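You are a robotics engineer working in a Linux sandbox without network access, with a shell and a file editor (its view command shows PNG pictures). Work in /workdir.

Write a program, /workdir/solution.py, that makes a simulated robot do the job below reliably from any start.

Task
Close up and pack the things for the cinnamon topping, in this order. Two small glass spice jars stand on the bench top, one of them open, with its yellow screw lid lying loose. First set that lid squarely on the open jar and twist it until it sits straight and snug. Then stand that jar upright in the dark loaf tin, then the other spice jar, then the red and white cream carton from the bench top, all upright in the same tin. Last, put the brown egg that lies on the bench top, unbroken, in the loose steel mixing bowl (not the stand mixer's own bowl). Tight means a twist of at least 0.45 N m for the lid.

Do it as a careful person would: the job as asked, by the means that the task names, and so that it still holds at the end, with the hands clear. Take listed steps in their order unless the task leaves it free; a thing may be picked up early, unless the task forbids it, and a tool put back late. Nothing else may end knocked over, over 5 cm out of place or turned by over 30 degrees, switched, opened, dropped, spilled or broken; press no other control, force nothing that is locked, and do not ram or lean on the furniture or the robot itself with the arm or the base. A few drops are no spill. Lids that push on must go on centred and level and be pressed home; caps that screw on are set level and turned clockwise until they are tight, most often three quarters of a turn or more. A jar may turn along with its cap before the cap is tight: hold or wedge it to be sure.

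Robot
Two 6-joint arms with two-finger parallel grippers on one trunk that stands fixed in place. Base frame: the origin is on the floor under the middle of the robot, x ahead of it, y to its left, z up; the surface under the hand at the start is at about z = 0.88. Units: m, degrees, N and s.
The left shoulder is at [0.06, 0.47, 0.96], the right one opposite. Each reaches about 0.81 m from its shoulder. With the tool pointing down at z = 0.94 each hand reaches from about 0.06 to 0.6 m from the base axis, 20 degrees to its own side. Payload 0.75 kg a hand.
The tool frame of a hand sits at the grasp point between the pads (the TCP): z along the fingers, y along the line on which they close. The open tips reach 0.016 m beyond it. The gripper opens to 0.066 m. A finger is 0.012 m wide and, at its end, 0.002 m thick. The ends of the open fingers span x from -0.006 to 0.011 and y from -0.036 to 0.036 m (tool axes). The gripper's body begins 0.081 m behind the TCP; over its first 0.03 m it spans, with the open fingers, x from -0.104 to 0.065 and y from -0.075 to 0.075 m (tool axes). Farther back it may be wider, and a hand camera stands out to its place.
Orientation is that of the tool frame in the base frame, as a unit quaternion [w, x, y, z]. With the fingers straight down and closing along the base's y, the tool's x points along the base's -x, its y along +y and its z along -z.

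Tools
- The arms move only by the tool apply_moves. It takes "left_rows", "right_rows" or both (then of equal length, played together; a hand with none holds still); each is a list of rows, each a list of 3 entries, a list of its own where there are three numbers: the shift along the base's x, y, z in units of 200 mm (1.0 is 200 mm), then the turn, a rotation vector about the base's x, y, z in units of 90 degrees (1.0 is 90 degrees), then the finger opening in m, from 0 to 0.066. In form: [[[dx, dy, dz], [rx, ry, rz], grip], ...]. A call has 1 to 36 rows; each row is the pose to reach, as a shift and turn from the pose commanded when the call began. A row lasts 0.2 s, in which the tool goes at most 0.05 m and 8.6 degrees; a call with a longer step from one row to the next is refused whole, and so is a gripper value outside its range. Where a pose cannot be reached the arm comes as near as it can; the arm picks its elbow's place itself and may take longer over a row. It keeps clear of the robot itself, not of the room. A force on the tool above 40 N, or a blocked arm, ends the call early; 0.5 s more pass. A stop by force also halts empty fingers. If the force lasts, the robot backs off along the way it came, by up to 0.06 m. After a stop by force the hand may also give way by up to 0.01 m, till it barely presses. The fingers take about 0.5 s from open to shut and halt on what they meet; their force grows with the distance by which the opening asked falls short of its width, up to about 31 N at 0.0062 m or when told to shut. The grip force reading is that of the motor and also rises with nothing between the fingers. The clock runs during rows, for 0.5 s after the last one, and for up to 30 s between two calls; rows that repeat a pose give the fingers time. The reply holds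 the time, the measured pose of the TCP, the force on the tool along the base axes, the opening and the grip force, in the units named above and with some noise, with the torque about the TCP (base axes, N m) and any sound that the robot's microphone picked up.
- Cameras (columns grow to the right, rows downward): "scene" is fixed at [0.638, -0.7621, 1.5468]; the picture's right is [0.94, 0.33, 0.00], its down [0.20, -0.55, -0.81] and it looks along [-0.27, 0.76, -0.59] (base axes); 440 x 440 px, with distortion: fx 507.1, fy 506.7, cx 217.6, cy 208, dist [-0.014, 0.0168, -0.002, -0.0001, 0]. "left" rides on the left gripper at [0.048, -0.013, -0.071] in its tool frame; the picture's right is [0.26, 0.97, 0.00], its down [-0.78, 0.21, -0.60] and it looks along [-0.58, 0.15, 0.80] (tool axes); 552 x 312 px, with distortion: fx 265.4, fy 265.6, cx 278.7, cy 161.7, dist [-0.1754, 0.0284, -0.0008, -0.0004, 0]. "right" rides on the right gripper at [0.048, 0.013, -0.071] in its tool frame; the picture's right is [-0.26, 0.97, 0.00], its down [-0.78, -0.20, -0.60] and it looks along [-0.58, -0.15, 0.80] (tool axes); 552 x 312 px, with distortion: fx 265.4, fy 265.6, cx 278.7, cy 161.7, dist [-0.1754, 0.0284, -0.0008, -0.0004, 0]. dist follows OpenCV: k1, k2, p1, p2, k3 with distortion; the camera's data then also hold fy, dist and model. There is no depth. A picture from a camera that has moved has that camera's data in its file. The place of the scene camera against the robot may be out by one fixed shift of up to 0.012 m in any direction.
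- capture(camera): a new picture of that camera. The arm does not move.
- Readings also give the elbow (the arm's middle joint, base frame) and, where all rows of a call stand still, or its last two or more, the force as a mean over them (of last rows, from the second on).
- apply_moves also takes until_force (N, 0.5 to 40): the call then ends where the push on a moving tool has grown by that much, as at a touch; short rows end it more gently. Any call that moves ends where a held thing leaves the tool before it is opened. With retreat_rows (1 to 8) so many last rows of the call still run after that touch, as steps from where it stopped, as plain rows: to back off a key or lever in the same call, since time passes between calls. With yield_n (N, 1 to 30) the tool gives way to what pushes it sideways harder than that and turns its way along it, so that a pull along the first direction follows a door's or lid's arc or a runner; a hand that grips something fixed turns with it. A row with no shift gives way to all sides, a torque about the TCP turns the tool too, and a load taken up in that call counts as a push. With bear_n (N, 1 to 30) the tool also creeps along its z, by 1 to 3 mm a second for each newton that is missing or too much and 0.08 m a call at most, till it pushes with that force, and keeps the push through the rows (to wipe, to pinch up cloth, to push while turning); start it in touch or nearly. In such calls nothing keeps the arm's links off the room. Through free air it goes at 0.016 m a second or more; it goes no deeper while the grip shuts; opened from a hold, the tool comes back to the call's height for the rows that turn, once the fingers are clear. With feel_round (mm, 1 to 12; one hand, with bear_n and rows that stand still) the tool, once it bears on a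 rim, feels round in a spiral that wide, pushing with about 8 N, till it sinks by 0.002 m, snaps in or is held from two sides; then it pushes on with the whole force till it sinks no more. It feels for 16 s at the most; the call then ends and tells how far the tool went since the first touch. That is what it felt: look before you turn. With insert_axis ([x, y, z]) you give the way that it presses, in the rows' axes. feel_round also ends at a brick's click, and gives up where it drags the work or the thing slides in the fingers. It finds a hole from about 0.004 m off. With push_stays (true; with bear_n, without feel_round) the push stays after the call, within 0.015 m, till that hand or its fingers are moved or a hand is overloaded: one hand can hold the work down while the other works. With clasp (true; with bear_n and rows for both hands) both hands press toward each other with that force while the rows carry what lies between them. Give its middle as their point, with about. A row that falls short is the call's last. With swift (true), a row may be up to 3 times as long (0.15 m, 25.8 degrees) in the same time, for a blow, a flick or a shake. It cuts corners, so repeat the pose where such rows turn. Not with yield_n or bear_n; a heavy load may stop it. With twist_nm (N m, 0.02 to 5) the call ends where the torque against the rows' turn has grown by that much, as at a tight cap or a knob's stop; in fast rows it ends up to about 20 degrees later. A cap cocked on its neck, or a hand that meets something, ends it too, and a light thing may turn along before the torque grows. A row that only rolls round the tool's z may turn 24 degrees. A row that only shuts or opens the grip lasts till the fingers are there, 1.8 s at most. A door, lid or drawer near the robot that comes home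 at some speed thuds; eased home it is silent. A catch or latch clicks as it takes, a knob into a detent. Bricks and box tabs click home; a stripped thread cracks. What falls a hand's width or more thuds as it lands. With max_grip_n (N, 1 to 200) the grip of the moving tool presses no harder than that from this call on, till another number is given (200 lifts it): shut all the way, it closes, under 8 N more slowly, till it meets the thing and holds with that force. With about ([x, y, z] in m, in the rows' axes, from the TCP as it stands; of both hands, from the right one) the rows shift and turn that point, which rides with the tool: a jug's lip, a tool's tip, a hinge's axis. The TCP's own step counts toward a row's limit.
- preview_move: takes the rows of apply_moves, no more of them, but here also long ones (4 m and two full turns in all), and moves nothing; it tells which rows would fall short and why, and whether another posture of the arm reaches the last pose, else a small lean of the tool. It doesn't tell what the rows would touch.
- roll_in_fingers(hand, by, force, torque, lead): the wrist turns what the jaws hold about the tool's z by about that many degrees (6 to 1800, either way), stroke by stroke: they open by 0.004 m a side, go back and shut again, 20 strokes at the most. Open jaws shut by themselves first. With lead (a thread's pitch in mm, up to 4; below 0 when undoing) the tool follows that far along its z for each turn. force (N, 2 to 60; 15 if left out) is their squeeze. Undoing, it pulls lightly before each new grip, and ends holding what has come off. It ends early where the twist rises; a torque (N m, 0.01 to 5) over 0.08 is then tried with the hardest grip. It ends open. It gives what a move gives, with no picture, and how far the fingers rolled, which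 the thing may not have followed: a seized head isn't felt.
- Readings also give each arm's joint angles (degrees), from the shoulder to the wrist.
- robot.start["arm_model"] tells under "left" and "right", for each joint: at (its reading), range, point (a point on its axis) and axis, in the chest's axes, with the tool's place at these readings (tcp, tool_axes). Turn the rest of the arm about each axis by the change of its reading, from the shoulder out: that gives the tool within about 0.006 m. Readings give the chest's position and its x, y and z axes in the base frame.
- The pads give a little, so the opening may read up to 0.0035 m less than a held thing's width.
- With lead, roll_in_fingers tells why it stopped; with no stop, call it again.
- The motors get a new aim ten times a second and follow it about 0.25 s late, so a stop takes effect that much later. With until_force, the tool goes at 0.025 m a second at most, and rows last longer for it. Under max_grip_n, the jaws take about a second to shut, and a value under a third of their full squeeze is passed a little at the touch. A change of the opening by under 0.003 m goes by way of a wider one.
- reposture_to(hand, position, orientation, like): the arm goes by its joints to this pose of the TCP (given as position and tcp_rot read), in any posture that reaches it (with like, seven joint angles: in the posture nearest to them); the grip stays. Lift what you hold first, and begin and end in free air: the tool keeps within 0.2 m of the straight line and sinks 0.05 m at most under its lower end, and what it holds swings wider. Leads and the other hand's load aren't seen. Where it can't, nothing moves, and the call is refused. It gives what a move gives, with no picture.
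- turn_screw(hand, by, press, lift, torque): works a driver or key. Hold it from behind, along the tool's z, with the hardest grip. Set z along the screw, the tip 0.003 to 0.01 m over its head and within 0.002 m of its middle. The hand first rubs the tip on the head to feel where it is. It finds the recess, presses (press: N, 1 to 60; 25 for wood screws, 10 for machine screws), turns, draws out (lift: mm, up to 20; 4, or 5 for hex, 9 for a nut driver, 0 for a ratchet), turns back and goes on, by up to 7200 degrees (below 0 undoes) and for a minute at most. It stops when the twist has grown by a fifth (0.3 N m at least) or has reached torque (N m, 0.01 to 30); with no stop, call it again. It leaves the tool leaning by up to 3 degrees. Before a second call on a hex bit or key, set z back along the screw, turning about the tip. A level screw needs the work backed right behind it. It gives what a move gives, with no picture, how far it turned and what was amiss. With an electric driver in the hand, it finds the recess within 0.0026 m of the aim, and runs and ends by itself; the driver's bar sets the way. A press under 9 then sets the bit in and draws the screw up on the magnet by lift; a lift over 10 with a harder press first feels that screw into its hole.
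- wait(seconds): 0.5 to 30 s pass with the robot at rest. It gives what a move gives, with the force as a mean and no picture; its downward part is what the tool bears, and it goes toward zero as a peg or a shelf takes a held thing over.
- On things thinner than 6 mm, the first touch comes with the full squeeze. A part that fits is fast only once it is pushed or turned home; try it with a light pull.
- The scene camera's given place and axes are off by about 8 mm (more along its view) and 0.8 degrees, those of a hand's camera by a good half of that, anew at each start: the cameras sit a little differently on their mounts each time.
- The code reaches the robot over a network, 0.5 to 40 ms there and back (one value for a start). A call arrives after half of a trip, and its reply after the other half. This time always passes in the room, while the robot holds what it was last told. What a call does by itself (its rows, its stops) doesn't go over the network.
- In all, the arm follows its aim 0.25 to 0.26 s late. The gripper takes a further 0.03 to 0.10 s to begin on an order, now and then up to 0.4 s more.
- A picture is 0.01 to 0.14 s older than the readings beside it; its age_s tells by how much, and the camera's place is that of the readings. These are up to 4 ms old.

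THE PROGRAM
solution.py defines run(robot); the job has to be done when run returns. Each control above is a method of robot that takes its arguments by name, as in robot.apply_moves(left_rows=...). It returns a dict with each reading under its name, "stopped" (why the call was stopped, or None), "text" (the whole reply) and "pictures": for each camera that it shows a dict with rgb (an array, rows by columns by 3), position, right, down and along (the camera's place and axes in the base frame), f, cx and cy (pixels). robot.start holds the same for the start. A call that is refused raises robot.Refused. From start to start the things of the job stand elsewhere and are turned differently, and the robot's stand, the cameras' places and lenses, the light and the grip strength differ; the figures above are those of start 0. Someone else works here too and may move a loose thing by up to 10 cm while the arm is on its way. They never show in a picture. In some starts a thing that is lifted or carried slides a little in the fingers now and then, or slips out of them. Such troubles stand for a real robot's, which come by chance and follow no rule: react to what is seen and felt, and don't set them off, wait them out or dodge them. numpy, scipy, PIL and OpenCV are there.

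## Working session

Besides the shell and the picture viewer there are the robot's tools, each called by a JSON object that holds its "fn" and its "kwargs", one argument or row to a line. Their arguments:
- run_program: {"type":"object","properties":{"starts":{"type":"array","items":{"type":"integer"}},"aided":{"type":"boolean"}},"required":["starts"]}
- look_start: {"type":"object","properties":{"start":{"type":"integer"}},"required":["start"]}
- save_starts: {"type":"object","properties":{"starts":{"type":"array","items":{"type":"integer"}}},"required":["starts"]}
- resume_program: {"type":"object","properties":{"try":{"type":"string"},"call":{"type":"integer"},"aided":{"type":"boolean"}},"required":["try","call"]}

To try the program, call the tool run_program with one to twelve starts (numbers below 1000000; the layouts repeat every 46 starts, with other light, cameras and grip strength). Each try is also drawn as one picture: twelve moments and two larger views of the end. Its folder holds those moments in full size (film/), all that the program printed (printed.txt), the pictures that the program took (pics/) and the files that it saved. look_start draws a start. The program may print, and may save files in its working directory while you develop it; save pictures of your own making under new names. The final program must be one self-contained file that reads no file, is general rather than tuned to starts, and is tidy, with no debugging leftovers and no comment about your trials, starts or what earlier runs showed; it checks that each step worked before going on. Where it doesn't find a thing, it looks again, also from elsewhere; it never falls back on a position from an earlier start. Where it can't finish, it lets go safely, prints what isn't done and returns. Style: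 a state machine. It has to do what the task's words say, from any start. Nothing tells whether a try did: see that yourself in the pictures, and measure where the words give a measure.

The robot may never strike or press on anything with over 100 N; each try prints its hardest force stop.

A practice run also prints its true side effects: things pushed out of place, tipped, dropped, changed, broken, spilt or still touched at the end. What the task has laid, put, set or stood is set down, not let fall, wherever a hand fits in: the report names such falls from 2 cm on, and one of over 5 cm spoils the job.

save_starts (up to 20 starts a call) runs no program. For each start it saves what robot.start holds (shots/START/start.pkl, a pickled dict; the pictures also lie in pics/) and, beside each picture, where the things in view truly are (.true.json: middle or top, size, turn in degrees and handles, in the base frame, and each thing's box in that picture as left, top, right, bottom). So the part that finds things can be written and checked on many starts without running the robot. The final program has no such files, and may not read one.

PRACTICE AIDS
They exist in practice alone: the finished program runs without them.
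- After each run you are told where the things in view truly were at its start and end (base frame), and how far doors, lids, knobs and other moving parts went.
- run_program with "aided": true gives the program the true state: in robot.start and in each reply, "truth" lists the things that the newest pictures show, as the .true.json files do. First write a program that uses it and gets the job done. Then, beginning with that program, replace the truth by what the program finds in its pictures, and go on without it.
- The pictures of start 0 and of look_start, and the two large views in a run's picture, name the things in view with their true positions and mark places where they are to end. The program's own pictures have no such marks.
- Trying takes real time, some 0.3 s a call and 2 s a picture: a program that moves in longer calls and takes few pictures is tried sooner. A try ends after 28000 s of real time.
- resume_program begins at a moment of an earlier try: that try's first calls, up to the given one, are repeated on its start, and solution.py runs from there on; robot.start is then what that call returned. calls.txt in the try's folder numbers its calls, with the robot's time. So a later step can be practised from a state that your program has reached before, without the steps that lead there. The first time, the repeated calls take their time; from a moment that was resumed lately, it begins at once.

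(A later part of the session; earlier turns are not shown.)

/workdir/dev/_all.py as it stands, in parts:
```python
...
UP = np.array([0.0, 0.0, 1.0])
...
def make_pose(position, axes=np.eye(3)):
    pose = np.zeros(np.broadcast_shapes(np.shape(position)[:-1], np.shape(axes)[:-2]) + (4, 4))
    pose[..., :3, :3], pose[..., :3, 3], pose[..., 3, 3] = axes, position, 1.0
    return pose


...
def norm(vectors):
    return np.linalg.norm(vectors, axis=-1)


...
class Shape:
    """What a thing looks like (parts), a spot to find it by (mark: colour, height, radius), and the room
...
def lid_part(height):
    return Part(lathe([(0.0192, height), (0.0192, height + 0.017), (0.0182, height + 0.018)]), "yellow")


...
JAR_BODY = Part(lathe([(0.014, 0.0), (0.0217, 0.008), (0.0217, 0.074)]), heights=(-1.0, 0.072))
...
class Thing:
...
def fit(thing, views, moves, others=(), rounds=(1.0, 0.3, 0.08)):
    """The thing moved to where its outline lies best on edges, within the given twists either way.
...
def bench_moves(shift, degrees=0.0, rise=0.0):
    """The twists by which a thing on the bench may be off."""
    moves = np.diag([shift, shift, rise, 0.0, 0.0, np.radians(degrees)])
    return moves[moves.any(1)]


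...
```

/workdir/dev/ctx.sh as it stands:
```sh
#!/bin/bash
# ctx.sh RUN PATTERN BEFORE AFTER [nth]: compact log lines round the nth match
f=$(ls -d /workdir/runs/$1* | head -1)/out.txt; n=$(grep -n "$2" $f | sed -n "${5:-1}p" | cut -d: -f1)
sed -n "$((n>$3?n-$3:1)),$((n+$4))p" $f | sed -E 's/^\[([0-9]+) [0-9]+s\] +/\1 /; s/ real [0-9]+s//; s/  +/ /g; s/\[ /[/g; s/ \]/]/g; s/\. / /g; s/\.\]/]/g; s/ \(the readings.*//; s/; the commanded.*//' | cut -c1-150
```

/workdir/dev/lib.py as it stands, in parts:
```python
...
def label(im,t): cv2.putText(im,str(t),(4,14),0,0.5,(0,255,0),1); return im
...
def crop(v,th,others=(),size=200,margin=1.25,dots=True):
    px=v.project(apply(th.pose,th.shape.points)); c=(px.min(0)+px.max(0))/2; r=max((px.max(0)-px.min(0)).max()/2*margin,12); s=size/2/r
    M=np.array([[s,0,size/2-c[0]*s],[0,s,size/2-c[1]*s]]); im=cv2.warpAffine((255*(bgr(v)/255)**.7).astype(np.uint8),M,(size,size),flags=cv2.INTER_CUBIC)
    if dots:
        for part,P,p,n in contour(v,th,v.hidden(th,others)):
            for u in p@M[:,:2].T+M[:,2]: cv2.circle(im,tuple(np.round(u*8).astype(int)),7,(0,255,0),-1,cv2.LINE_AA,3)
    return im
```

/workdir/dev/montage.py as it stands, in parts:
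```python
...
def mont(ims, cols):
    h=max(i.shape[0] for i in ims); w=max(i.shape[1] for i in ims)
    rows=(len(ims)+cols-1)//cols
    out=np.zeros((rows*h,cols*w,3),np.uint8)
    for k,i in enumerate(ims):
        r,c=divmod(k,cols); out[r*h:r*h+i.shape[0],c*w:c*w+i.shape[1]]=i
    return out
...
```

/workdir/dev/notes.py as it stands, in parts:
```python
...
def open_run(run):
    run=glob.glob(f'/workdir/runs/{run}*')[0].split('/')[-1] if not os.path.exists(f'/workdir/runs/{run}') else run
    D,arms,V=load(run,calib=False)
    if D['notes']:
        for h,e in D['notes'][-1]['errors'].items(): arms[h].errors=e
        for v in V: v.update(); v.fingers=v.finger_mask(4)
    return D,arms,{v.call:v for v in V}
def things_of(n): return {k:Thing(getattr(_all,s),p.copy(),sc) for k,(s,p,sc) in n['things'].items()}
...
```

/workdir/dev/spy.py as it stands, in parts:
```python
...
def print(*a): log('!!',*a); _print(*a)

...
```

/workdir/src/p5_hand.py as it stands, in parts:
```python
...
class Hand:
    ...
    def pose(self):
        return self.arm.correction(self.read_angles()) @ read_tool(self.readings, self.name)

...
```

{"fn": "run_program", "kwargs": {
  "starts": [8,9,11,13,14,15,16,17],
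  "aided": true
}}

```text
start 8: the program ran to its end; ended at 568 s after 322 calls; force stops 0; side effects: none; picture: runs/022_start8/film.png
truly, at the start (base frame, m): spice jar middle [0.364, -0.133, 0.93], turned -29.0 degrees; tin top [0.44, 0.05, 0.884], turned -90.0 degrees; spice jar middle [0.325, 0.092, 0.93], turned -156.0 degrees; single cream carton middle [0.397, 0.313, 0.946], turned -8.0 degrees; egg middle [0.45, -0.224, 0.899], turned 16.0 degrees; lid middle [0.325, 0.092, 0.974], turned -156.0 degrees; lid middle [0.31, -0.07, 0.889], turned -90.0 degrees; lid middle [0.397, 0.313, 1.011], turned -8.0 degrees; loaf tin middle [0.44, 0.05, 0.915], turned -90.0 degrees; raw bun middle [0.616, 0.13, 0.902]
truly, at the end (base frame, m): spice jar middle [0.441, -0.019, 0.934], turned -16.0 degrees; tin top [0.44, 0.05, 0.884], turned -90.0 degrees; spice jar middle [0.443, 0.04, 0.934], turned -155.0 degrees; single cream carton middle [0.441, 0.116, 0.95], turned 0.0 degrees; egg middle [0.633, -0.155, 0.903], turned 136.0 degrees; lid middle [0.441, 0.116, 1.015], turned 0.0 degrees; lid middle [0.443, 0.04, 0.978], turned -155.0 degrees; raw bun middle [0.62, 0.315, 0.905]; lid middle [0.441, -0.019, 0.979], turned 24.0 degrees
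truly, parts that move: top steel cabinet drawer slides from 0 (shut) to 475 (open) mm: 0 at the start, 0 to 0 on the way, 0 at the end; second steel cabinet drawer slides from 0 (shut) to 475 (open) mm: 0 at the start, 0 to 0 on the way, 0 at the end; stand mixer beater turns from 0 (shut) to 180 (open) degrees: 0 at the start, 0 to 0 on the way, 0 at the end; stand mixer head turns from 0 (shut) to 50 (open) degrees: -0 at the start, -0 to -0 on the way, -0 at the end
Setback in carry_egg: the right arm cannot reach a pose
Setback in carry_egg: the right arm cannot reach a pose
Setback in carry_egg: the right arm cannot reach a pose
Setback in carry_egg: the right arm cannot reach a pose
Setback in carry: there is no way to bring the egg to its place
Setback in carry: there is no way to bring the egg to its place
Setback in carry: there is no way to bring the egg to its place
Setback in carry: there is no way to bring the egg to its place
Setback in carry: there is no way to bring the egg to its place
Setback in carry: there is no way to bring the egg to its place
Setback in carry: there is no way to bring the egg to its place
Setback in carry: there is no way to bring the egg to its place
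Setback in carry: there is no way to bring the egg to its place
Setback in carry: there is no way to bring the egg to its place
Setback in carry: there is no way to bring the egg to its place
Setback in carry: there is no way to bring the egg to its place
Setback in carry: there is no way to bring the egg to its place
Setback in carry: there is no way to bring the egg to its place
Setback in carry: there is no way to bring the egg to its place
Setback in carry: there is no way to bring the egg to its place
Setback in carry: there is no way to bring the egg to its place
The job is done.

start 9: the program ran to its end; ended at 433 s after 249 calls; force stops 0; side effects: none; picture: runs/022_start9/film.png
truly, at the start (base frame, m): spice jar middle [0.404, -0.215, 0.93], turned 160.0 degrees; tin top [0.402, 0.075, 0.884], turned 90.0 degrees; spice jar middle [0.274, 0.148, 0.93], turned 7.0 degrees; single cream carton middle [0.401, 0.292, 0.946], turned 158.0 degrees; egg middle [0.325, -0.308, 0.899], turned 4.0 degrees; bowl top [0.628, -0.247, 0.884], turned 0.0 degrees; lid middle [0.274, 0.148, 0.974], turned 7.0 degrees; lid middle [0.401, 0.292, 1.011], turned 158.0 degrees; loaf tin middle [0.402, 0.075, 0.915], turned 90.0 degrees; lid middle [0.31, -0.12, 0.889], turned -90.0 degrees; steel mixing bowl middle [0.628, -0.247, 0.927], turned 0.0 degrees; raw bun middle [0.616, 0.08, 0.902]
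truly, at the end (base frame, m): spice jar middle [0.403, 0.0, 0.934], turned 130.0 degrees; tin top [0.402, 0.075, 0.884], turned 90.0 degrees; spice jar middle [0.405, 0.065, 0.934], turned 22.0 degrees; single cream carton middle [0.404, 0.14, 0.95], turned 90.0 degrees; egg middle [0.634, -0.246, 0.905], turned 90.0 degrees; bowl top [0.628, -0.247, 0.884], turned 0.0 degrees; lid middle [0.404, 0.14, 1.015], turned 90.0 degrees; lid middle [0.405, 0.065, 0.978], turned 22.0 degrees; loaf tin middle [0.402, 0.075, 0.915], turned 90.0 degrees; lid middle [0.403, 0.0, 0.979], turned -16.0 degrees
truly, parts that move: top steel cabinet drawer slides from 0 (shut) to 475 (open) mm: 0 at the start, 0 to 0 on the way, 0 at the end; second steel cabinet drawer slides from 0 (shut) to 475 (open) mm: 0 at the start, 0 to 0 on the way, 0 at the end; stand mixer beater turns from 0 (shut) to 180 (open) degrees: 0 at the start, 0 to 0 on the way, 0 at the end; stand mixer head turns from 0 (shut) to 50 (open) degrees: -0 at the start, -0 to -0 on the way, -0 at the end
The job is done.

start 11: the program ran to its end; ended at 558 s after 305 calls; force stops 0; side effects: none; picture: runs/022_start11/film.png
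truly, at the start (base frame, m): spice jar middle [0.339, -0.194, 0.93], turned 11.0 degrees; tin top [0.49, 0.0, 0.884], turned -90.0 degrees; spice jar middle [0.424, 0.258, 0.93], turned -79.0 degrees; single cream carton middle [0.416, 0.35, 0.946], turned -171.0 degrees; egg middle [0.503, -0.359, 0.899], turned -170.0 degrees; lid middle [0.36, -0.12, 0.889], turned -90.0 degrees; lid middle [0.424, 0.258, 0.974], turned -79.0 degrees; lid middle [0.416, 0.35, 1.011], turned -171.0 degrees; loaf tin middle [0.49, 0.0, 0.915], turned -90.0 degrees
truly, at the end (base frame, m): spice jar middle [0.494, -0.07, 0.934], turned 29.0 degrees; spice jar middle [0.493, 0.002, 0.934], turned -143.0 degrees; single cream carton middle [0.491, 0.067, 0.95], turned -179.0 degrees; egg middle [0.64, -0.268, 0.903], turned -106.0 degrees; lid middle [0.491, 0.067, 1.015], turned -179.0 degrees; lid middle [0.494, -0.07, 0.979], turned 16.0 degrees
truly, parts that move: top steel cabinet drawer slides from 0 (shut) to 475 (open) mm: 0 at the start, 0 to 0 on the way, 0 at the end; second steel cabinet drawer slides from 0 (shut) to 475 (open) mm: 0 at the start, 0 to 0 on the way, 0 at the end; stand mixer beater turns from 0 (shut) to 180 (open) degrees: 0 at the start, 0 to 0 on the way, 0 at the end; microwave timer dial turns from 0 (shut) to 300 (open) degrees: 0 at the start, 0 to 0 on the way, 0 at the end; microwave power dial turns from 0 (shut) to 180 (open) degrees: 180 at the start, 180 to 180 on the way, 180 at the end; right bench fridge door turns from 0 (shut) to 105 (open) degrees: 0 at the start, 0 to 0 on the way, 0 at the end
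Setback in tighten: the lid is not seen on the jar
The job is done.

start 13: the program ran to its end; ended at 2370 s after 1168 calls; force stops 0; side effects: none; picture: runs/022_start13/film.png
truly, at the start (base frame, m): spice jar middle [0.418, -0.174, 0.93], turned -18.0 degrees; tin top [0.49, 0.05, 0.884], turned -90.0 degrees; spice jar middle [0.322, 0.113, 0.93], turned -179.0 degrees; single cream carton middle [0.507, 0.297, 0.946], turned -126.0 degrees; egg middle [0.487, -0.36, 0.9], turned 76.0 degrees; lid middle [0.36, -0.07, 0.889], turned -90.0 degrees; lid middle [0.507, 0.297, 1.011], turned -126.0 degrees; lid middle [0.322, 0.113, 0.974], turned -179.0 degrees; loaf tin middle [0.49, 0.05, 0.915], turned -90.0 degrees
truly, at the end (base frame, m): spice jar middle [0.339, -0.104, 0.93], turned -47.0 degrees; tin top [0.49, 0.05, 0.884], turned -90.0 degrees; spice jar middle [0.322, 0.113, 0.93], turned -179.0 degrees; single cream carton middle [0.507, 0.297, 0.946], turned -126.0 degrees; egg middle [0.487, -0.36, 0.9], turned 76.0 degrees; lid middle [0.507, 0.297, 1.011], turned -126.0 degrees; lid middle [0.322, 0.113, 0.974], turned -179.0 degrees; lid middle [0.339, -0.104, 0.977], turned -119.0 degrees
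truly, parts that move: top steel cabinet drawer slides from 0 (shut) to 475 (open) mm: 0 at the start, 0 to 0 on the way, 0 at the end; second steel cabinet drawer slides from 0 (shut) to 475 (open) mm: 0 at the start, 0 to 0 on the way, 0 at the end
Setback in tighten: the lid is not seen on the jar
Setback in pick: the lid cannot be found
Setback in review: the lid cannot be found
Setback in review: the lid cannot be found
Setback in review: the lid cannot be found
Setback in review: the lid cannot be found
Setback in review: the lid cannot be found
Setback in review: the lid cannot be found
Setback in review: the lid cannot be found
Setback in review: the lid cannot be found
Setback in review: the lid cannot be found
Setback in review: the lid cannot be found
Setback in review: the lid cannot be found
Setback in review: the lid cannot be found
Setback in review: the lid cannot be found
Setback in review: the lid cannot be found
Setback in review: the lid cannot be found
Setback in review: the lid cannot be found
Setback in review: the lid cannot be found
Setback in review: the lid cannot be found
Setback in review: the lid cannot be found
Not done: screw the lid on tight; stand the open jar in the tin; stand the other jar in the tin; stand the carton in the tin; put the egg in the bowl

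start 14: the program ran to its end; ended at 426 s after 242 calls; force stops 0; side effects: none; picture: runs/022_start14/film.png
truly, at the start (base frame, m): spice jar middle [0.356, -0.304, 0.93], turned -99.0 degrees; spice jar middle [0.275, 0.259, 0.93], turned -25.0 degrees; single cream carton middle [0.468, 0.27, 0.946], turned 163.0 degrees; egg middle [0.478, -0.38, 0.899], turned 118.0 degrees; lid middle [0.275, 0.259, 0.974], turned -25.0 degrees; lid middle [0.31, -0.12, 0.889], turned -90.0 degrees; lid middle [0.468, 0.27, 1.011], turned 162.0 degrees; loaf tin middle [0.44, 0.0, 0.915], turned -90.0 degrees; steel mixing bowl middle [0.602, -0.268, 0.927], turned -25.0 degrees; stand mixer beater middle [0.7, 0.49, 1.011], turned to 0.0 degrees (shut 0.0, open 180.0); mixer bowl middle [0.7, 0.472, 0.996], turned -90.0 degrees; microwave power dial middle [0.645, 0.742, 1.074], turned to 180.0 degrees (shut 0.0, open 180.0)
truly, at the end (base frame, m): spice jar middle [0.445, -0.072, 0.934], turned -92.0 degrees; tin top [0.44, 0.0, 0.884], turned -90.0 degrees; spice jar middle [0.442, -0.006, 0.934], turned -26.0 degrees; single cream carton middle [0.443, 0.067, 0.95], turned 90.0 degrees; egg middle [0.604, -0.268, 0.903], turned 137.0 degrees; lid middle [0.443, 0.067, 1.015], turned 90.0 degrees; lid middle [0.445, -0.072, 0.979], turned 4.0 degrees; steel mixing bowl middle [0.602, -0.268, 0.927], turned -25.0 degrees; lid middle [0.442, -0.006, 0.978], turned -26.0 degrees
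truly, parts that move: stand mixer beater turns from 0 (shut) to 180 (open) degrees: 0 at the start, 0 to 0 on the way, 0 at the end; microwave power dial turns from 0 (shut) to 180 (open) degrees: 180 at the start, 180 to 180 on the way, 180 at the end; top steel cabinet drawer slides from 0 (shut) to 475 (open) mm: 0 at the start, 0 to 0 on the way, 0 at the end; second steel cabinet drawer slides from 0 (shut) to 475 (open) mm: 0 at the start, 0 to 0 on the way, 0 at the end; stand mixer head turns from 0 (shut) to 50 (open) degrees: -0 at the start, -0 to -0 on the way, -0 at the end
The job is done.

start 15: the program ran to its end; ended at 640 s after 369 calls; force stops 5, the hardest at 40 N; side effects: bowl was pushed out of place; picture: runs/022_start15/film.png
truly, at the start (base frame, m): spice jar middle [0.495, -0.174, 0.93], turned 161.0 degrees; tin top [0.49, 0.1, 0.884], turned -90.0 degrees; spice jar middle [0.329, 0.155, 0.93], turned 166.0 degrees; single cream carton middle [0.363, 0.338, 0.946], turned -161.0 degrees; egg middle [0.531, -0.252, 0.899], turned -111.0 degrees; lid middle [0.329, 0.155, 0.974], turned 166.0 degrees; lid middle [0.363, 0.338, 1.011], turned -161.0 degrees; lid middle [0.36, -0.02, 0.889], turned -90.0 degrees; loaf tin middle [0.49, 0.1, 0.915], turned -90.0 degrees
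truly, at the end (base frame, m): spice jar middle [0.493, 0.02, 0.934], turned 153.0 degrees; spice jar middle [0.492, 0.091, 0.934], turned 170.0 degrees; single cream carton middle [0.49, 0.166, 0.95], turned 180.0 degrees; egg middle [0.665, -0.228, 0.903], turned 113.0 degrees; lid middle [0.49, 0.166, 1.015], turned 180.0 degrees; lid middle [0.492, 0.091, 0.978], turned 170.0 degrees; baking tray middle [0.434, -0.653, 0.893], turned -82.0 degrees; stiff baking liner middle [0.434, -0.653, 0.882], turned -82.0 degrees; loaf tin middle [0.49, 0.1, 0.915], turned -90.0 degrees
truly, parts that move: top steel cabinet drawer slides from 0 (shut) to 475 (open) mm: 0 at the start, 0 to 0 on the way, 0 at the end; second steel cabinet drawer slides from 0 (shut) to 475 (open) mm: 0 at the start, 0 to 0 on the way, 0 at the end; stand mixer beater turns from 0 (shut) to 180 (open) degrees: 0 at the start, 0 to 0 on the way, 0 at the end; stand mixer head turns from 0 (shut) to 50 (open) degrees: -0 at the start, -0 to -0 on the way, -0 at the end; dial turns from 0 (shut) to 355 (open) degrees: 0 at the start, 0 to 0 on the way, 0 at the end
Setback in pick: the left arm was stopped: stopped in row 9 (left hand): the held thing left the tool; the commanded pose is now the measured one
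Setback in carry_egg: the right arm cannot reach a pose
Setback in carry_egg: the right arm was stopped: stopped in row 8 (right hand): the force on the tool passed its limit at 40 N (the readings are from after the stop); the commanded pose is now the measured one
Setback in carry_egg: the right arm was stopped: stopped in row 13 (right hand): the force on the tool passed its limit at 40 N (the readings are from after the stop); the commanded pose is now the measured one
Setback in carry_egg: the right arm was stopped: stopped in row 4 (right hand): the force on the tool passed its limit at 40 N (the readings are from after the stop); the commanded pose is now the measured one
Setback in carry_egg: the right arm cannot reach a pose
Setback in carry_egg: the right arm cannot reach a pose
Setback in carry_egg: the right arm was stopped: stopped in row 3 (right hand): the force on the tool passed its limit at 40 N (the readings are from after the stop); the commanded pose is now the measured one
Setback in carry_egg: the right arm was stopped: stopped in row 3 (right hand): the force on the tool passed its limit at 40 N (the readings are from after the stop); the commanded pose is now the measured one
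Setback in carry: there is no way to bring the egg to its place
Setback in carry: there is no way to bring the egg to its place
Setback in carry: there is no way to bring the egg to its place
Setback in carry: there is no way to bring the egg to its place
Setback in carry: there is no way to bring the egg to its place
Setback in carry: there is no way to bring the egg to its place
Setback in carry: there is no way to bring the egg to its place
Setback in carry: there is no way to bring the egg to its place
Setback in carry: there is no way to bring the egg to its place
Setback in carry: there is no way to bring the egg to its place
Setback in carry: there is no way to bring the egg to its place
Setback in carry: there is no way to bring the egg to its place
The job is done.

start 16: the program ran to its end; ended at 559 s after 316 calls; force stops 0; side effects: none; picture: runs/022_start16/film.png
truly, at the start (base frame, m): spice jar middle [0.335, -0.213, 0.93], turned 139.0 degrees; tin top [0.49, 0.1, 0.884], turned -90.0 degrees; spice jar middle [0.346, 0.22, 0.93], turned -171.0 degrees; single cream carton middle [0.46, 0.419, 0.946], turned 85.0 degrees; egg middle [0.479, -0.124, 0.899], turned 16.0 degrees; bowl top [0.678, -0.18, 0.884], turned 20.0 degrees; lid middle [0.346, 0.22, 0.974], turned -171.0 degrees; lid middle [0.36, -0.02, 0.889], turned -90.0 degrees; loaf tin middle [0.49, 0.1, 0.915], turned -90.0 degrees; lid middle [0.46, 0.419, 1.011], turned 85.0 degrees
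truly, at the end (base frame, m): spice jar middle [0.492, 0.024, 0.934], turned 148.0 degrees; tin top [0.49, 0.1, 0.884], turned -90.0 degrees; spice jar middle [0.488, 0.09, 0.934], turned -177.0 degrees; single cream carton middle [0.493, 0.165, 0.95], turned 0.0 degrees; egg middle [0.652, -0.202, 0.903], turned 102.0 degrees; bowl top [0.644, -0.197, 0.884], turned 21.0 degrees; lid middle [0.493, 0.165, 1.015], turned 0.0 degrees; lid middle [0.488, 0.09, 0.978], turned -177.0 degrees; baking tray middle [0.434, -0.653, 0.893], turned -82.0 degrees; stiff baking liner middle [0.434, -0.653, 0.882], turned -82.0 degrees; loaf tin middle [0.49, 0.1, 0.915], turned -90.0 degrees; lid middle [0.492, 0.024, 0.979], turned 7.0 degrees
truly, parts that move: top steel cabinet drawer slides from 0 (shut) to 475 (open) mm: 0 at the start, 0 to 0 on the way, 0 at the end; second steel cabinet drawer slides from 0 (shut) to 475 (open) mm: 0 at the start, 0 to 0 on the way, 0 at the end; stand mixer beater turns from 0 (shut) to 180 (open) degrees: 0 at the start, 0 to 0 on the way, 0 at the end; stand mixer head turns from 0 (shut) to 50 (open) degrees: -0 at the start, -0 to -0 on the way, -0 at the end; dial turns from 0 (shut) to 355 (open) degrees: 0 at the start, 0 to 0 on the way, 0 at the end
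The job is done.

start 17: the program ran to its end; ended at 447 s after 246 calls; force stops 0; side effects: none; picture: runs/022_start17/film.png
truly, at the start (base frame, m): spice jar middle [0.451, -0.253, 0.93], turned -50.0 degrees; spice jar middle [0.421, 0.11, 0.93], turned -3.0 degrees; single cream carton middle [0.491, 0.331, 0.946], turned -154.0 degrees; egg middle [0.579, -0.312, 0.899], turned 172.0 degrees; lid middle [0.421, 0.11, 0.974], turned -3.0 degrees; lid middle [0.41, -0.07, 0.889], turned -90.0 degrees; lid middle [0.491, 0.331, 1.011], turned -154.0 degrees; loaf tin middle [0.54, 0.05, 0.915], turned -90.0 degrees
truly, at the end (base frame, m): spice jar middle [0.542, -0.022, 0.934], turned -58.0 degrees; spice jar middle [0.543, 0.043, 0.934], turned -3.0 degrees; single cream carton middle [0.54, 0.11, 0.95], turned -164.0 degrees; egg middle [0.672, -0.224, 0.903], turned -41.0 degrees; lid middle [0.54, 0.11, 1.015], turned -164.0 degrees
truly, parts that move: top steel cabinet drawer slides from 0 (shut) to 475 (open) mm: 0 at the start, 0 to 0 on the way, 0 at the end; second steel cabinet drawer slides from 0 (shut) to 475 (open) mm: 0 at the start, 0 to 0 on the way, 0 at the end; stand mixer beater turns from 0 (shut) to 180 (open) degrees: 0 at the start, 0 to 0 on the way, 0 at the end
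The job is done.
```

```bash
cd /workdir && dev/ctx.sh 022_start13 "not seen on the jar" 42 30; echo ------; dev/ctx.sh 022_start11 "not seen on the jar" 12 26
```

```text
75 r [0.359 -0.0699 0.9019] err [-0.2 0 -0.4] 0.1 F [1 3 6] w 0.0591 
76 grip r 0.0 w 0.0376 33.0 [0.3589 -0.0701 0.9012] 
77 r [0.3601 -0.0718 1.0252] err [0.1 -1.4 -0.1] 0.3 F [-17 -22 -11] w 0.038 
77 == carry lid
78 truth lid [0.36, -0.071, 1.013] -90.0 0
78 load lid [78] w 0.038 slid(tool) [0.1 0.8 1.1] [0 -2.6 -0] [0.3604 -0.0706 1.0032] tilt3 s0.58 
79 track open jar [78, 79] d [1 0 -1] 0.56 wide [0 1 1] 0.53
80 r [0.3403 -0.1634 1.0255] err [0.2 1.1 0.3] 0.2 F [13 16 6] w 0.038 
81 truth lid [0.34, -0.163, 1.013] -90.0 2
81 load lid [81] w 0.038 slid(tool) [0.3 -0.4 -0.2] [-0 -0.7 0] [0.3397 -0.1631 1.0037] tilt1 s0.56 
82 track open jar [81, 82] d [-0 -0 -1] 0.66 wide [-0 -0 0] 0.65
82 stays egg True 1.0
82 == set_down lid
83 r [0.3406 -0.1639 1.0108] err [0.3 0 1] 0.7 F [1 4 8] w 0.038 
84 r [0.3408 -0.1633 1.0085] err [0.5 0.6 -1.3] 0.5 F [15 15 5] w 0.038 
85 r [0.3401 -0.1635 1.011] err [-0.2 0.4 1.2] 0.4 F [4 5 -5] w 0.038 
86 r [0.3397 -0.1644 1.0083] err [-0.6 -0.5 -1.5] 0.5 F [-9 -10 -4] w 0.038 
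87 r [0.3406 -0.1643 0.9907] err [0.3 -0.4 1.9] 0.2 F [5 6 13] w 0.038 press 
88 r [0.3411 -0.1639 0.9905] err [0.8 0.1 6.7] 0.6 F [8 9 21] w 0.038 press 
90 grip r 0.052 w 0.0521 0.1 [0.3414 -0.1649 0.9908] 
91 r [0.3409 -0.165 1.064] err [-0.5 -0.1 -1.8] 0.3 F [-13 -12 -9] w 0.0521 
91 == review lid
92 truth spice jar [0.337, -0.167, 0.93] -18.0 0
92 truth lid [0.337, -0.167, 0.977] -90.0 0
93 r [0.2701 -0.3812 1.1724] err [0.1 -1.2 2.4] 0.6 F [7 2 9] w 0.0521 
95 track lid [92] d [-3 -2 -2] 0.79 wide [-4 -3 1] 0.65
95 stays egg True 1.0
95 == choose lid
95 == hold_jar lid
97 l [0.2837 -0.1386 0.9177] err [-1.4 -0.1 -5.3] 0.4 F [-0 10 6] w 0.066 
98 sight open jar [98] d [8.6 -4.2 -1.1] [0.3481 -0.168 0.8799] tilt0 s0.39 
99 l [0.3114 -0.1224 0.9255] err [1.8 -0.3 3.6] 0.5 F [0 -4 3] w 0.066 
100 sight open jar [100] d [-4.8 -7.5 0.8] [0.3433 -0.1756 0.8806] tilt0 s0.49 
101 l [0.3094 -0.1219 0.9207] err [-0.3 0.1 -1.2] 0.3 F [1 -2 5] w 0.066 
102 l [0.3403 -0.1591 0.9229] err [-0.2 -0.3 1] 0.3 F [-8 17 5] w 0.066 
103 l [0.3486 -0.1678 0.9223] err [0.4 0.2 0.4] 0.1 F [-8 19 5] w 0.066 
104 grip l 0.0 w 0.0376 32.6 [0.3496 -0.1679 0.9215] 
105 == tighten open jar
106 r [0.3411 -0.1621 1.0262] err [1.6 1.8 -0.8] 0.4 F [-4 -4 -1] w 0.0591 
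107 truth spice jar [0.342, -0.162, 0.93] -17.0 0
107 truth lid [0.343, -0.162, 0.978] -89.0 0
107 sight lid [107] d [0 0 -89.7] [0.3395 -0.1639 0.8803] tilt0 s0.00 
107 !! Setback in tighten: the lid is not seen on the jar
107 == recover open jar
108 r [0.3402 -0.1628 1.1012] err [-0.8 -0.7 0] 0.1 F [-14 -15 -13] w 0.0591 
110 grip l 0.0516 w 0.0515 0.1 [0.3495 -0.1684 0.9222] 
111 l [0.3117 -0.1227 0.9225] err [0.5 -0.5 0.3] 0.5 F [6 -16 -9] w 0.0515 
111 == review open jar
114 r [0.2695 -0.3813 1.1713] err [-0.4 -1.3 1.3] 0.5 F [7 3 10] w 0.0591 
116 l [0.2684 0.381 1.1709] err [-1.6 1 0.8] 0.5 F [6 -1 7] w 0.0515 
118 track lid [112] d [1 3 -89] 0.10 wide [43 -22 -92] 0.10
118 stays lid False 0.36
118 SEARCH lid False
119 l [0.2336 0.1095 1.1715] err [0.6 -1.1 -0.9] 0.3 F [-4 9 -8] w 0.0515 
121 l [0.27 0.3805 1.1714] err [0 0.6 1.3] 0.4 F [9 -1 7] w 0.0515 
123 r [0.2727 -0.1791 1.1366] err [0.2 0.9 -2] 0.2 F [-8 -13 -14] w 0.0591 
125 r [0.304 -0.2227 1.14] err [0.4 -0.1 1.4] 0.2 F [10 12 8] w 0.0591 
127 r [0.3554 -0.2327 1.1382] err [-0.2 -2 -0.3] 0.5 F [-12 -10 -9] w 0.0591 
129 r [0.2709 -0.3795 1.1703] err [0.9 0.5 0.3] 0.5 F [9 2 11] w 0.0591 
130 track lid [120, 124, 126, 128] d [1 3 -87] 0.26 wide [1 3 -88] 0.23
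130 track open jar [112] d [1 -3 3] 0.58 wide [-8 8 -2] 0.43
130 stays egg True 0.62
130 == choose open jar
130 == pick open jar
130 plan right cost 9.4 lean 15 h 0.055 q [53 14 97 -16 68 -91] goal [0.339 -0.105 0.8803]
131 r [0.3323 -0.1587 1.0072] err [-1.8 0.9 -0.5] 0.5 F [-0 -2 4] w 0.063 
132 sight open jar [132] d [-6.3 5.3 1] [0.3445 -0.1643 0.8813] tilt0 s0.47 
133 r [0.3281 -0.1536 1.0083] err [0.3 0.6 -0.5] 0.3 F [-7 -11 -4] w 0.063 
134 r [0.3427 -0.1631 0.9494] err [0.8 -0.5 1.5] 0.5 F [1 3 7] w 0.063 
135 r [0.3451 -0.1632 0.9364] err [0.5 1 0.1] 0.4 F [1 4 6] w 0.063 
136 grip r 0.0 w 0.0409 33.2 [0.3451 -0.1634 0.9361] 
137 r [0.3505 -0.1696 1.0534] err [-0.3 -0.1 -1.9] 0.4 F [-1 -2 -11] w 0.0409 
137 == carry open jar
------
96 == choose lid
96 == hold_jar lid
98 l [0.2803 -0.0323 0.9231] err [0.1 -1.6 0.3] 0.5 F [-1 -0 4] w 0.066 
99 sight open jar [99] d [-9.9 5.3 1.6] [0.3293 -0.0357 0.8825] tilt0 s0.48 
100 l [0.2712 -0.0267 0.9253] err [1 -1.3 0.8] 0.2 F [2 -18 -10] w 0.066 
101 l [0.3166 -0.0316 0.9236] err [-0.9 2.2 -0.9] 0.4 F [-4 16 6] w 0.066 
102 l [0.3292 -0.036 0.9246] err [-0.2 -0.2 0.1] 0.4 F [-3 13 4] w 0.066 
103 grip l 0.0 w 0.0408 33.1 [0.3295 -0.0363 0.9246] 
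104 == tighten open jar
105 r [0.3387 -0.0399 1.0275] err [-0.6 1.2 0.6] 0.6 F [-10 -18 -6] w 0.0598 
106 truth lid [0.33, -0.032, 0.978] -90.0 0
106 sight lid [106] d [-2.1 3.6 -89.2] [0.3371 -0.0374 0.8807] tilt0 s0.16 
106 !! Setback in tighten: the lid is not seen on the jar
106 == recover open jar
108 grip l 0.0548 w 0.0548 0.1 [0.33 -0.0367 0.9248] 
109 l [0.272 -0.0264 0.9247] err [1 -0.4 -0.1] 0.2 F [2 -18 -10] w 0.0548 
109 == review open jar
111 r [0.2709 -0.3802 1.1693] err [0.8 -0.1 -0.7] 0.5 F [8 -0 7] w 0.0598 
113 l [0.2692 0.3808 1.1705] err [-0.8 0.8 0.5] 0.1 F [10 -2 8] w 0.0548 
115 track lid [110] d [-0 3 -88] 0.09 wide [43 -3 -93] 0.13
115 stays lid False 0.33
115 SEARCH lid False
116 l [0.4332 0.2381 1.171] err [-0.5 0.3 -1.5] 0.6 F [-8 4 -5] w 0.0548 
118 l [0.2585 0.1343 1.163] err [0.7 0.9 3.2] 0.4 F [9 -13 11] w 0.0548 
120 l [0.2699 0.3787 1.1689] err [-0.1 -1.4 -1] 0.4 F [10 -2 7] w 0.0548 
122 r [0.2215 -0.0786 1.1492] err [-2.7 0.3 0.9] 0.3 F [-4 -18 -14] w 0.0598 
124 r [0.2863 -0.1496 1.1489] err [1.5 -0.4 0.6] 0.3 F [7 13 9] w 0.0598 
126 r [0.3922 -0.2255 1.1599] err [0.4 -0.3 0.3] 0.2 F [-9 -4 -6] w 0.0598 
128 r [0.2695 -0.3805 1.1685] err [-0.5 -0.5 -1.5] 0.4 F [8 0 9] w 0.0598 
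129 track lid [117, 119, 123, 125, 127] d [-2 3 -87] 0.14 wide [-4 5 -88] 0.11
129 track open jar [110] d [-1 3 0] 0.49 wide [1 3 3] 0.46
129 stays egg True 1.0
129 == choose open jar
129 == find_neck lid
130 r [0.3308 -0.0369 1.0176] err [1 -0.5 1.1] 0.1 F [-8 -15 -5] w 0.0598 
131 sight open jar [131] d [0.6 2.9 0.4] [0.3301 -0.0338 0.8809] tilt0 s0.54 
131 == pick lid
131 plan right cost 12.4 lean 0 h 0.022 q [57 33 55 -0 92 -93] goal [0.3297 -0.0364 0.9695]
132 r [0.3398 -0.0405 1.0527] err [0.5 0.5 0.8] 0.2 F [-16 -24 -13] w 0.0598 
```

```bash
cd /workdir/dev && python3 notes.py 022_start13 lid openjar 70-135
```

```text
18
```

View /workdir/m1.png

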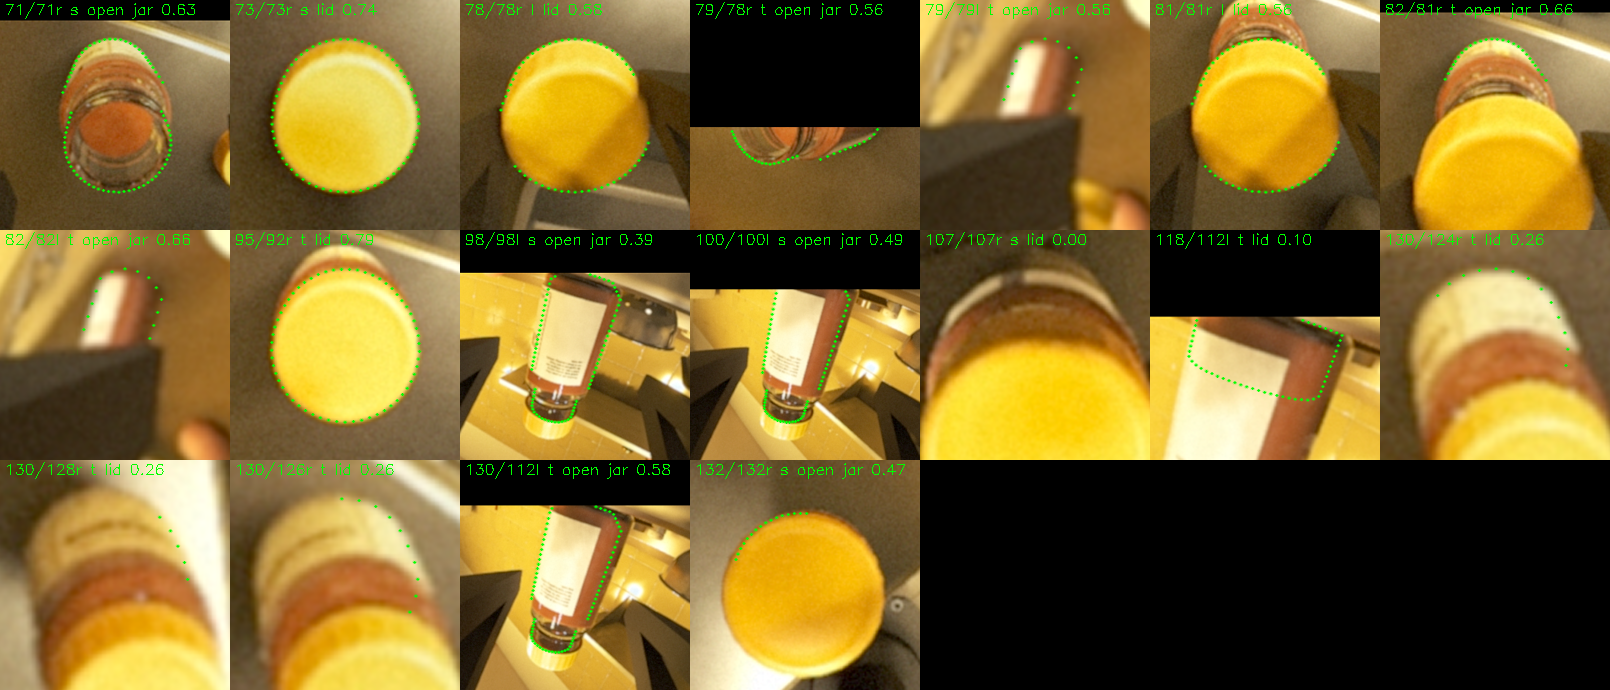

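```bash
cd /workdir/dev && cat > t25.py <<'EOF'
from notes import *
LIDDED=Shape([JAR_BODY, lid_part(0.0885)], [(0.0215, 0.0)], mark=("yellow", 0.1, 0.018)); ims=[]
for d in sorted(glob.glob('/workdir/runs/02[12]_*')):
    run=d.split('/')[-1]; D,arms,V=open_run(run)
    for n in D['notes']:
        v=V[n['views'][0]]
        if n['kind']=='sight' and 'hold_jar' in v.stack:
            T=things_of(n); oth=[t for k,t in T.items() if k not in('lid','open jar')]; p=T['lid'].pose[:3,3]*[1,1,0]+n['bench']*UP
            tr=[t for c in D['calls'][:n['call']] for t in c[2].get('truth') or [] if t['name']=='spice jar' and norm(np.array(t['centre'][:2])-p[:2])<.03][-1]['centre']
            f=fit(Thing(LIDDED,make_pose(p)),[v],bench_moves(.012,0,.003),oth); A=v.tool[:3,1:3]
            e=lambda q:(((q-tr)*[1,1,0])@A*1000).round(0)
            print(run,n['call'],'(side,depth) right-frame',e(p),'open',e(n['pose'][:3,3]),f"{n['score']:.2f}",'lidded',e(f.pose[:3,3]),f'{f.score:.2f}',f'dz {1000*(f.pose[2,3]-p[2]):.0f}')
            ims.append(label(crop(v,f,oth,230,1.2),run))
cv2.imwrite('/workdir/m1.png',mont(ims[:21],7))
EOF
python3 t25.py
```

```text
021_start0 99 (side,depth) right-frame [-5. -5.] open [ -2. -10.] 0.47 lidded [-2. -5.] 0.54 dz -1
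021_start0 121 (side,depth) right-frame [-1. -5.] open [ -2. -11.] 0.41 lidded [-2. -4.] 0.51 dz 0
021_start1 175 (side,depth) right-frame [ 0. -4.] open [ 1. -2.] 0.52 lidded [ 1. -1.] 0.59 dz 1
021_start10 96 (side,depth) right-frame [1. 8.] open [0. 6.] 0.44 lidded [ 1. 12.] 0.45 dz -0
021_start12 98 (side,depth) right-frame [ 2. -1.] open [ 8. 10.] 0.57 lidded [5. 2.] 0.53 dz 1
021_start12 100 (side,depth) right-frame [ 1. -2.] open [ 5. -3.] 0.43 lidded [5. 0.] 0.45 dz 2
021_start3 102 (side,depth) right-frame [3. 1.] open [4. 9.] 0.58 lidded [ 5. -1.] 0.55 dz 1
021_start4 98 (side,depth) right-frame [-3.  1.] open [-0. -2.] 0.44 lidded [0. 4.] 0.47 dz 0
021_start5 100 (side,depth) right-frame [4. 2.] open [ 4. -3.] 0.49 lidded [5. 3.] 0.42 dz 1
021_start7 97 (side,depth) right-frame [4. 0.] open [5. 8.] 0.57 lidded [3. 2.] 0.54 dz -0
022_start11 99 (side,depth) right-frame [-4. 11.] open [-1.  0.] 0.48 lidded [-1.  8.] 0.63 dz 0
022_start11 171 (side,depth) right-frame [-2.  6.] open [-1.  3.] 0.47 lidded [-1.  7.] 0.58 dz 0
022_start13 98 (side,depth) right-frame [4. 1.] open [ 4. 11.] 0.39 lidded [1. 2.] 0.42 dz 2
022_start13 100 (side,depth) right-frame [ 4. -1.] open [-1. 11.] 0.49 lidded [1. 1.] 0.44 dz 1
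022_start14 101 (side,depth) right-frame [-7.  1.] open [-3. -2.] 0.54 lidded [-3.  4.] 0.52 dz 0
022_start15 123 (side,depth) right-frame [-1.  4.] open [0. 1.] 0.45 lidded [2. 7.] 0.57 dz 2
022_start16 124 (side,depth) right-frame [ 6. -7.] open [ 9. -6.] 0.54 lidded [ 9. -8.] 0.48 dz 4
022_start17 97 (side,depth) right-frame [-5. -2.] open [-2. -5.] 0.44 lidded [-2.  2.] 0.56 dz 2
022_start8 99 (side,depth) right-frame [1. 4.] open [ 2. 11.] 0.54 lidded [3. 6.] 0.45 dz 2
022_start9 97 (side,depth) right-frame [4. 2.] open [ 2. -5.] 0.47 lidded [1. 3.] 0.56 dz 3
```

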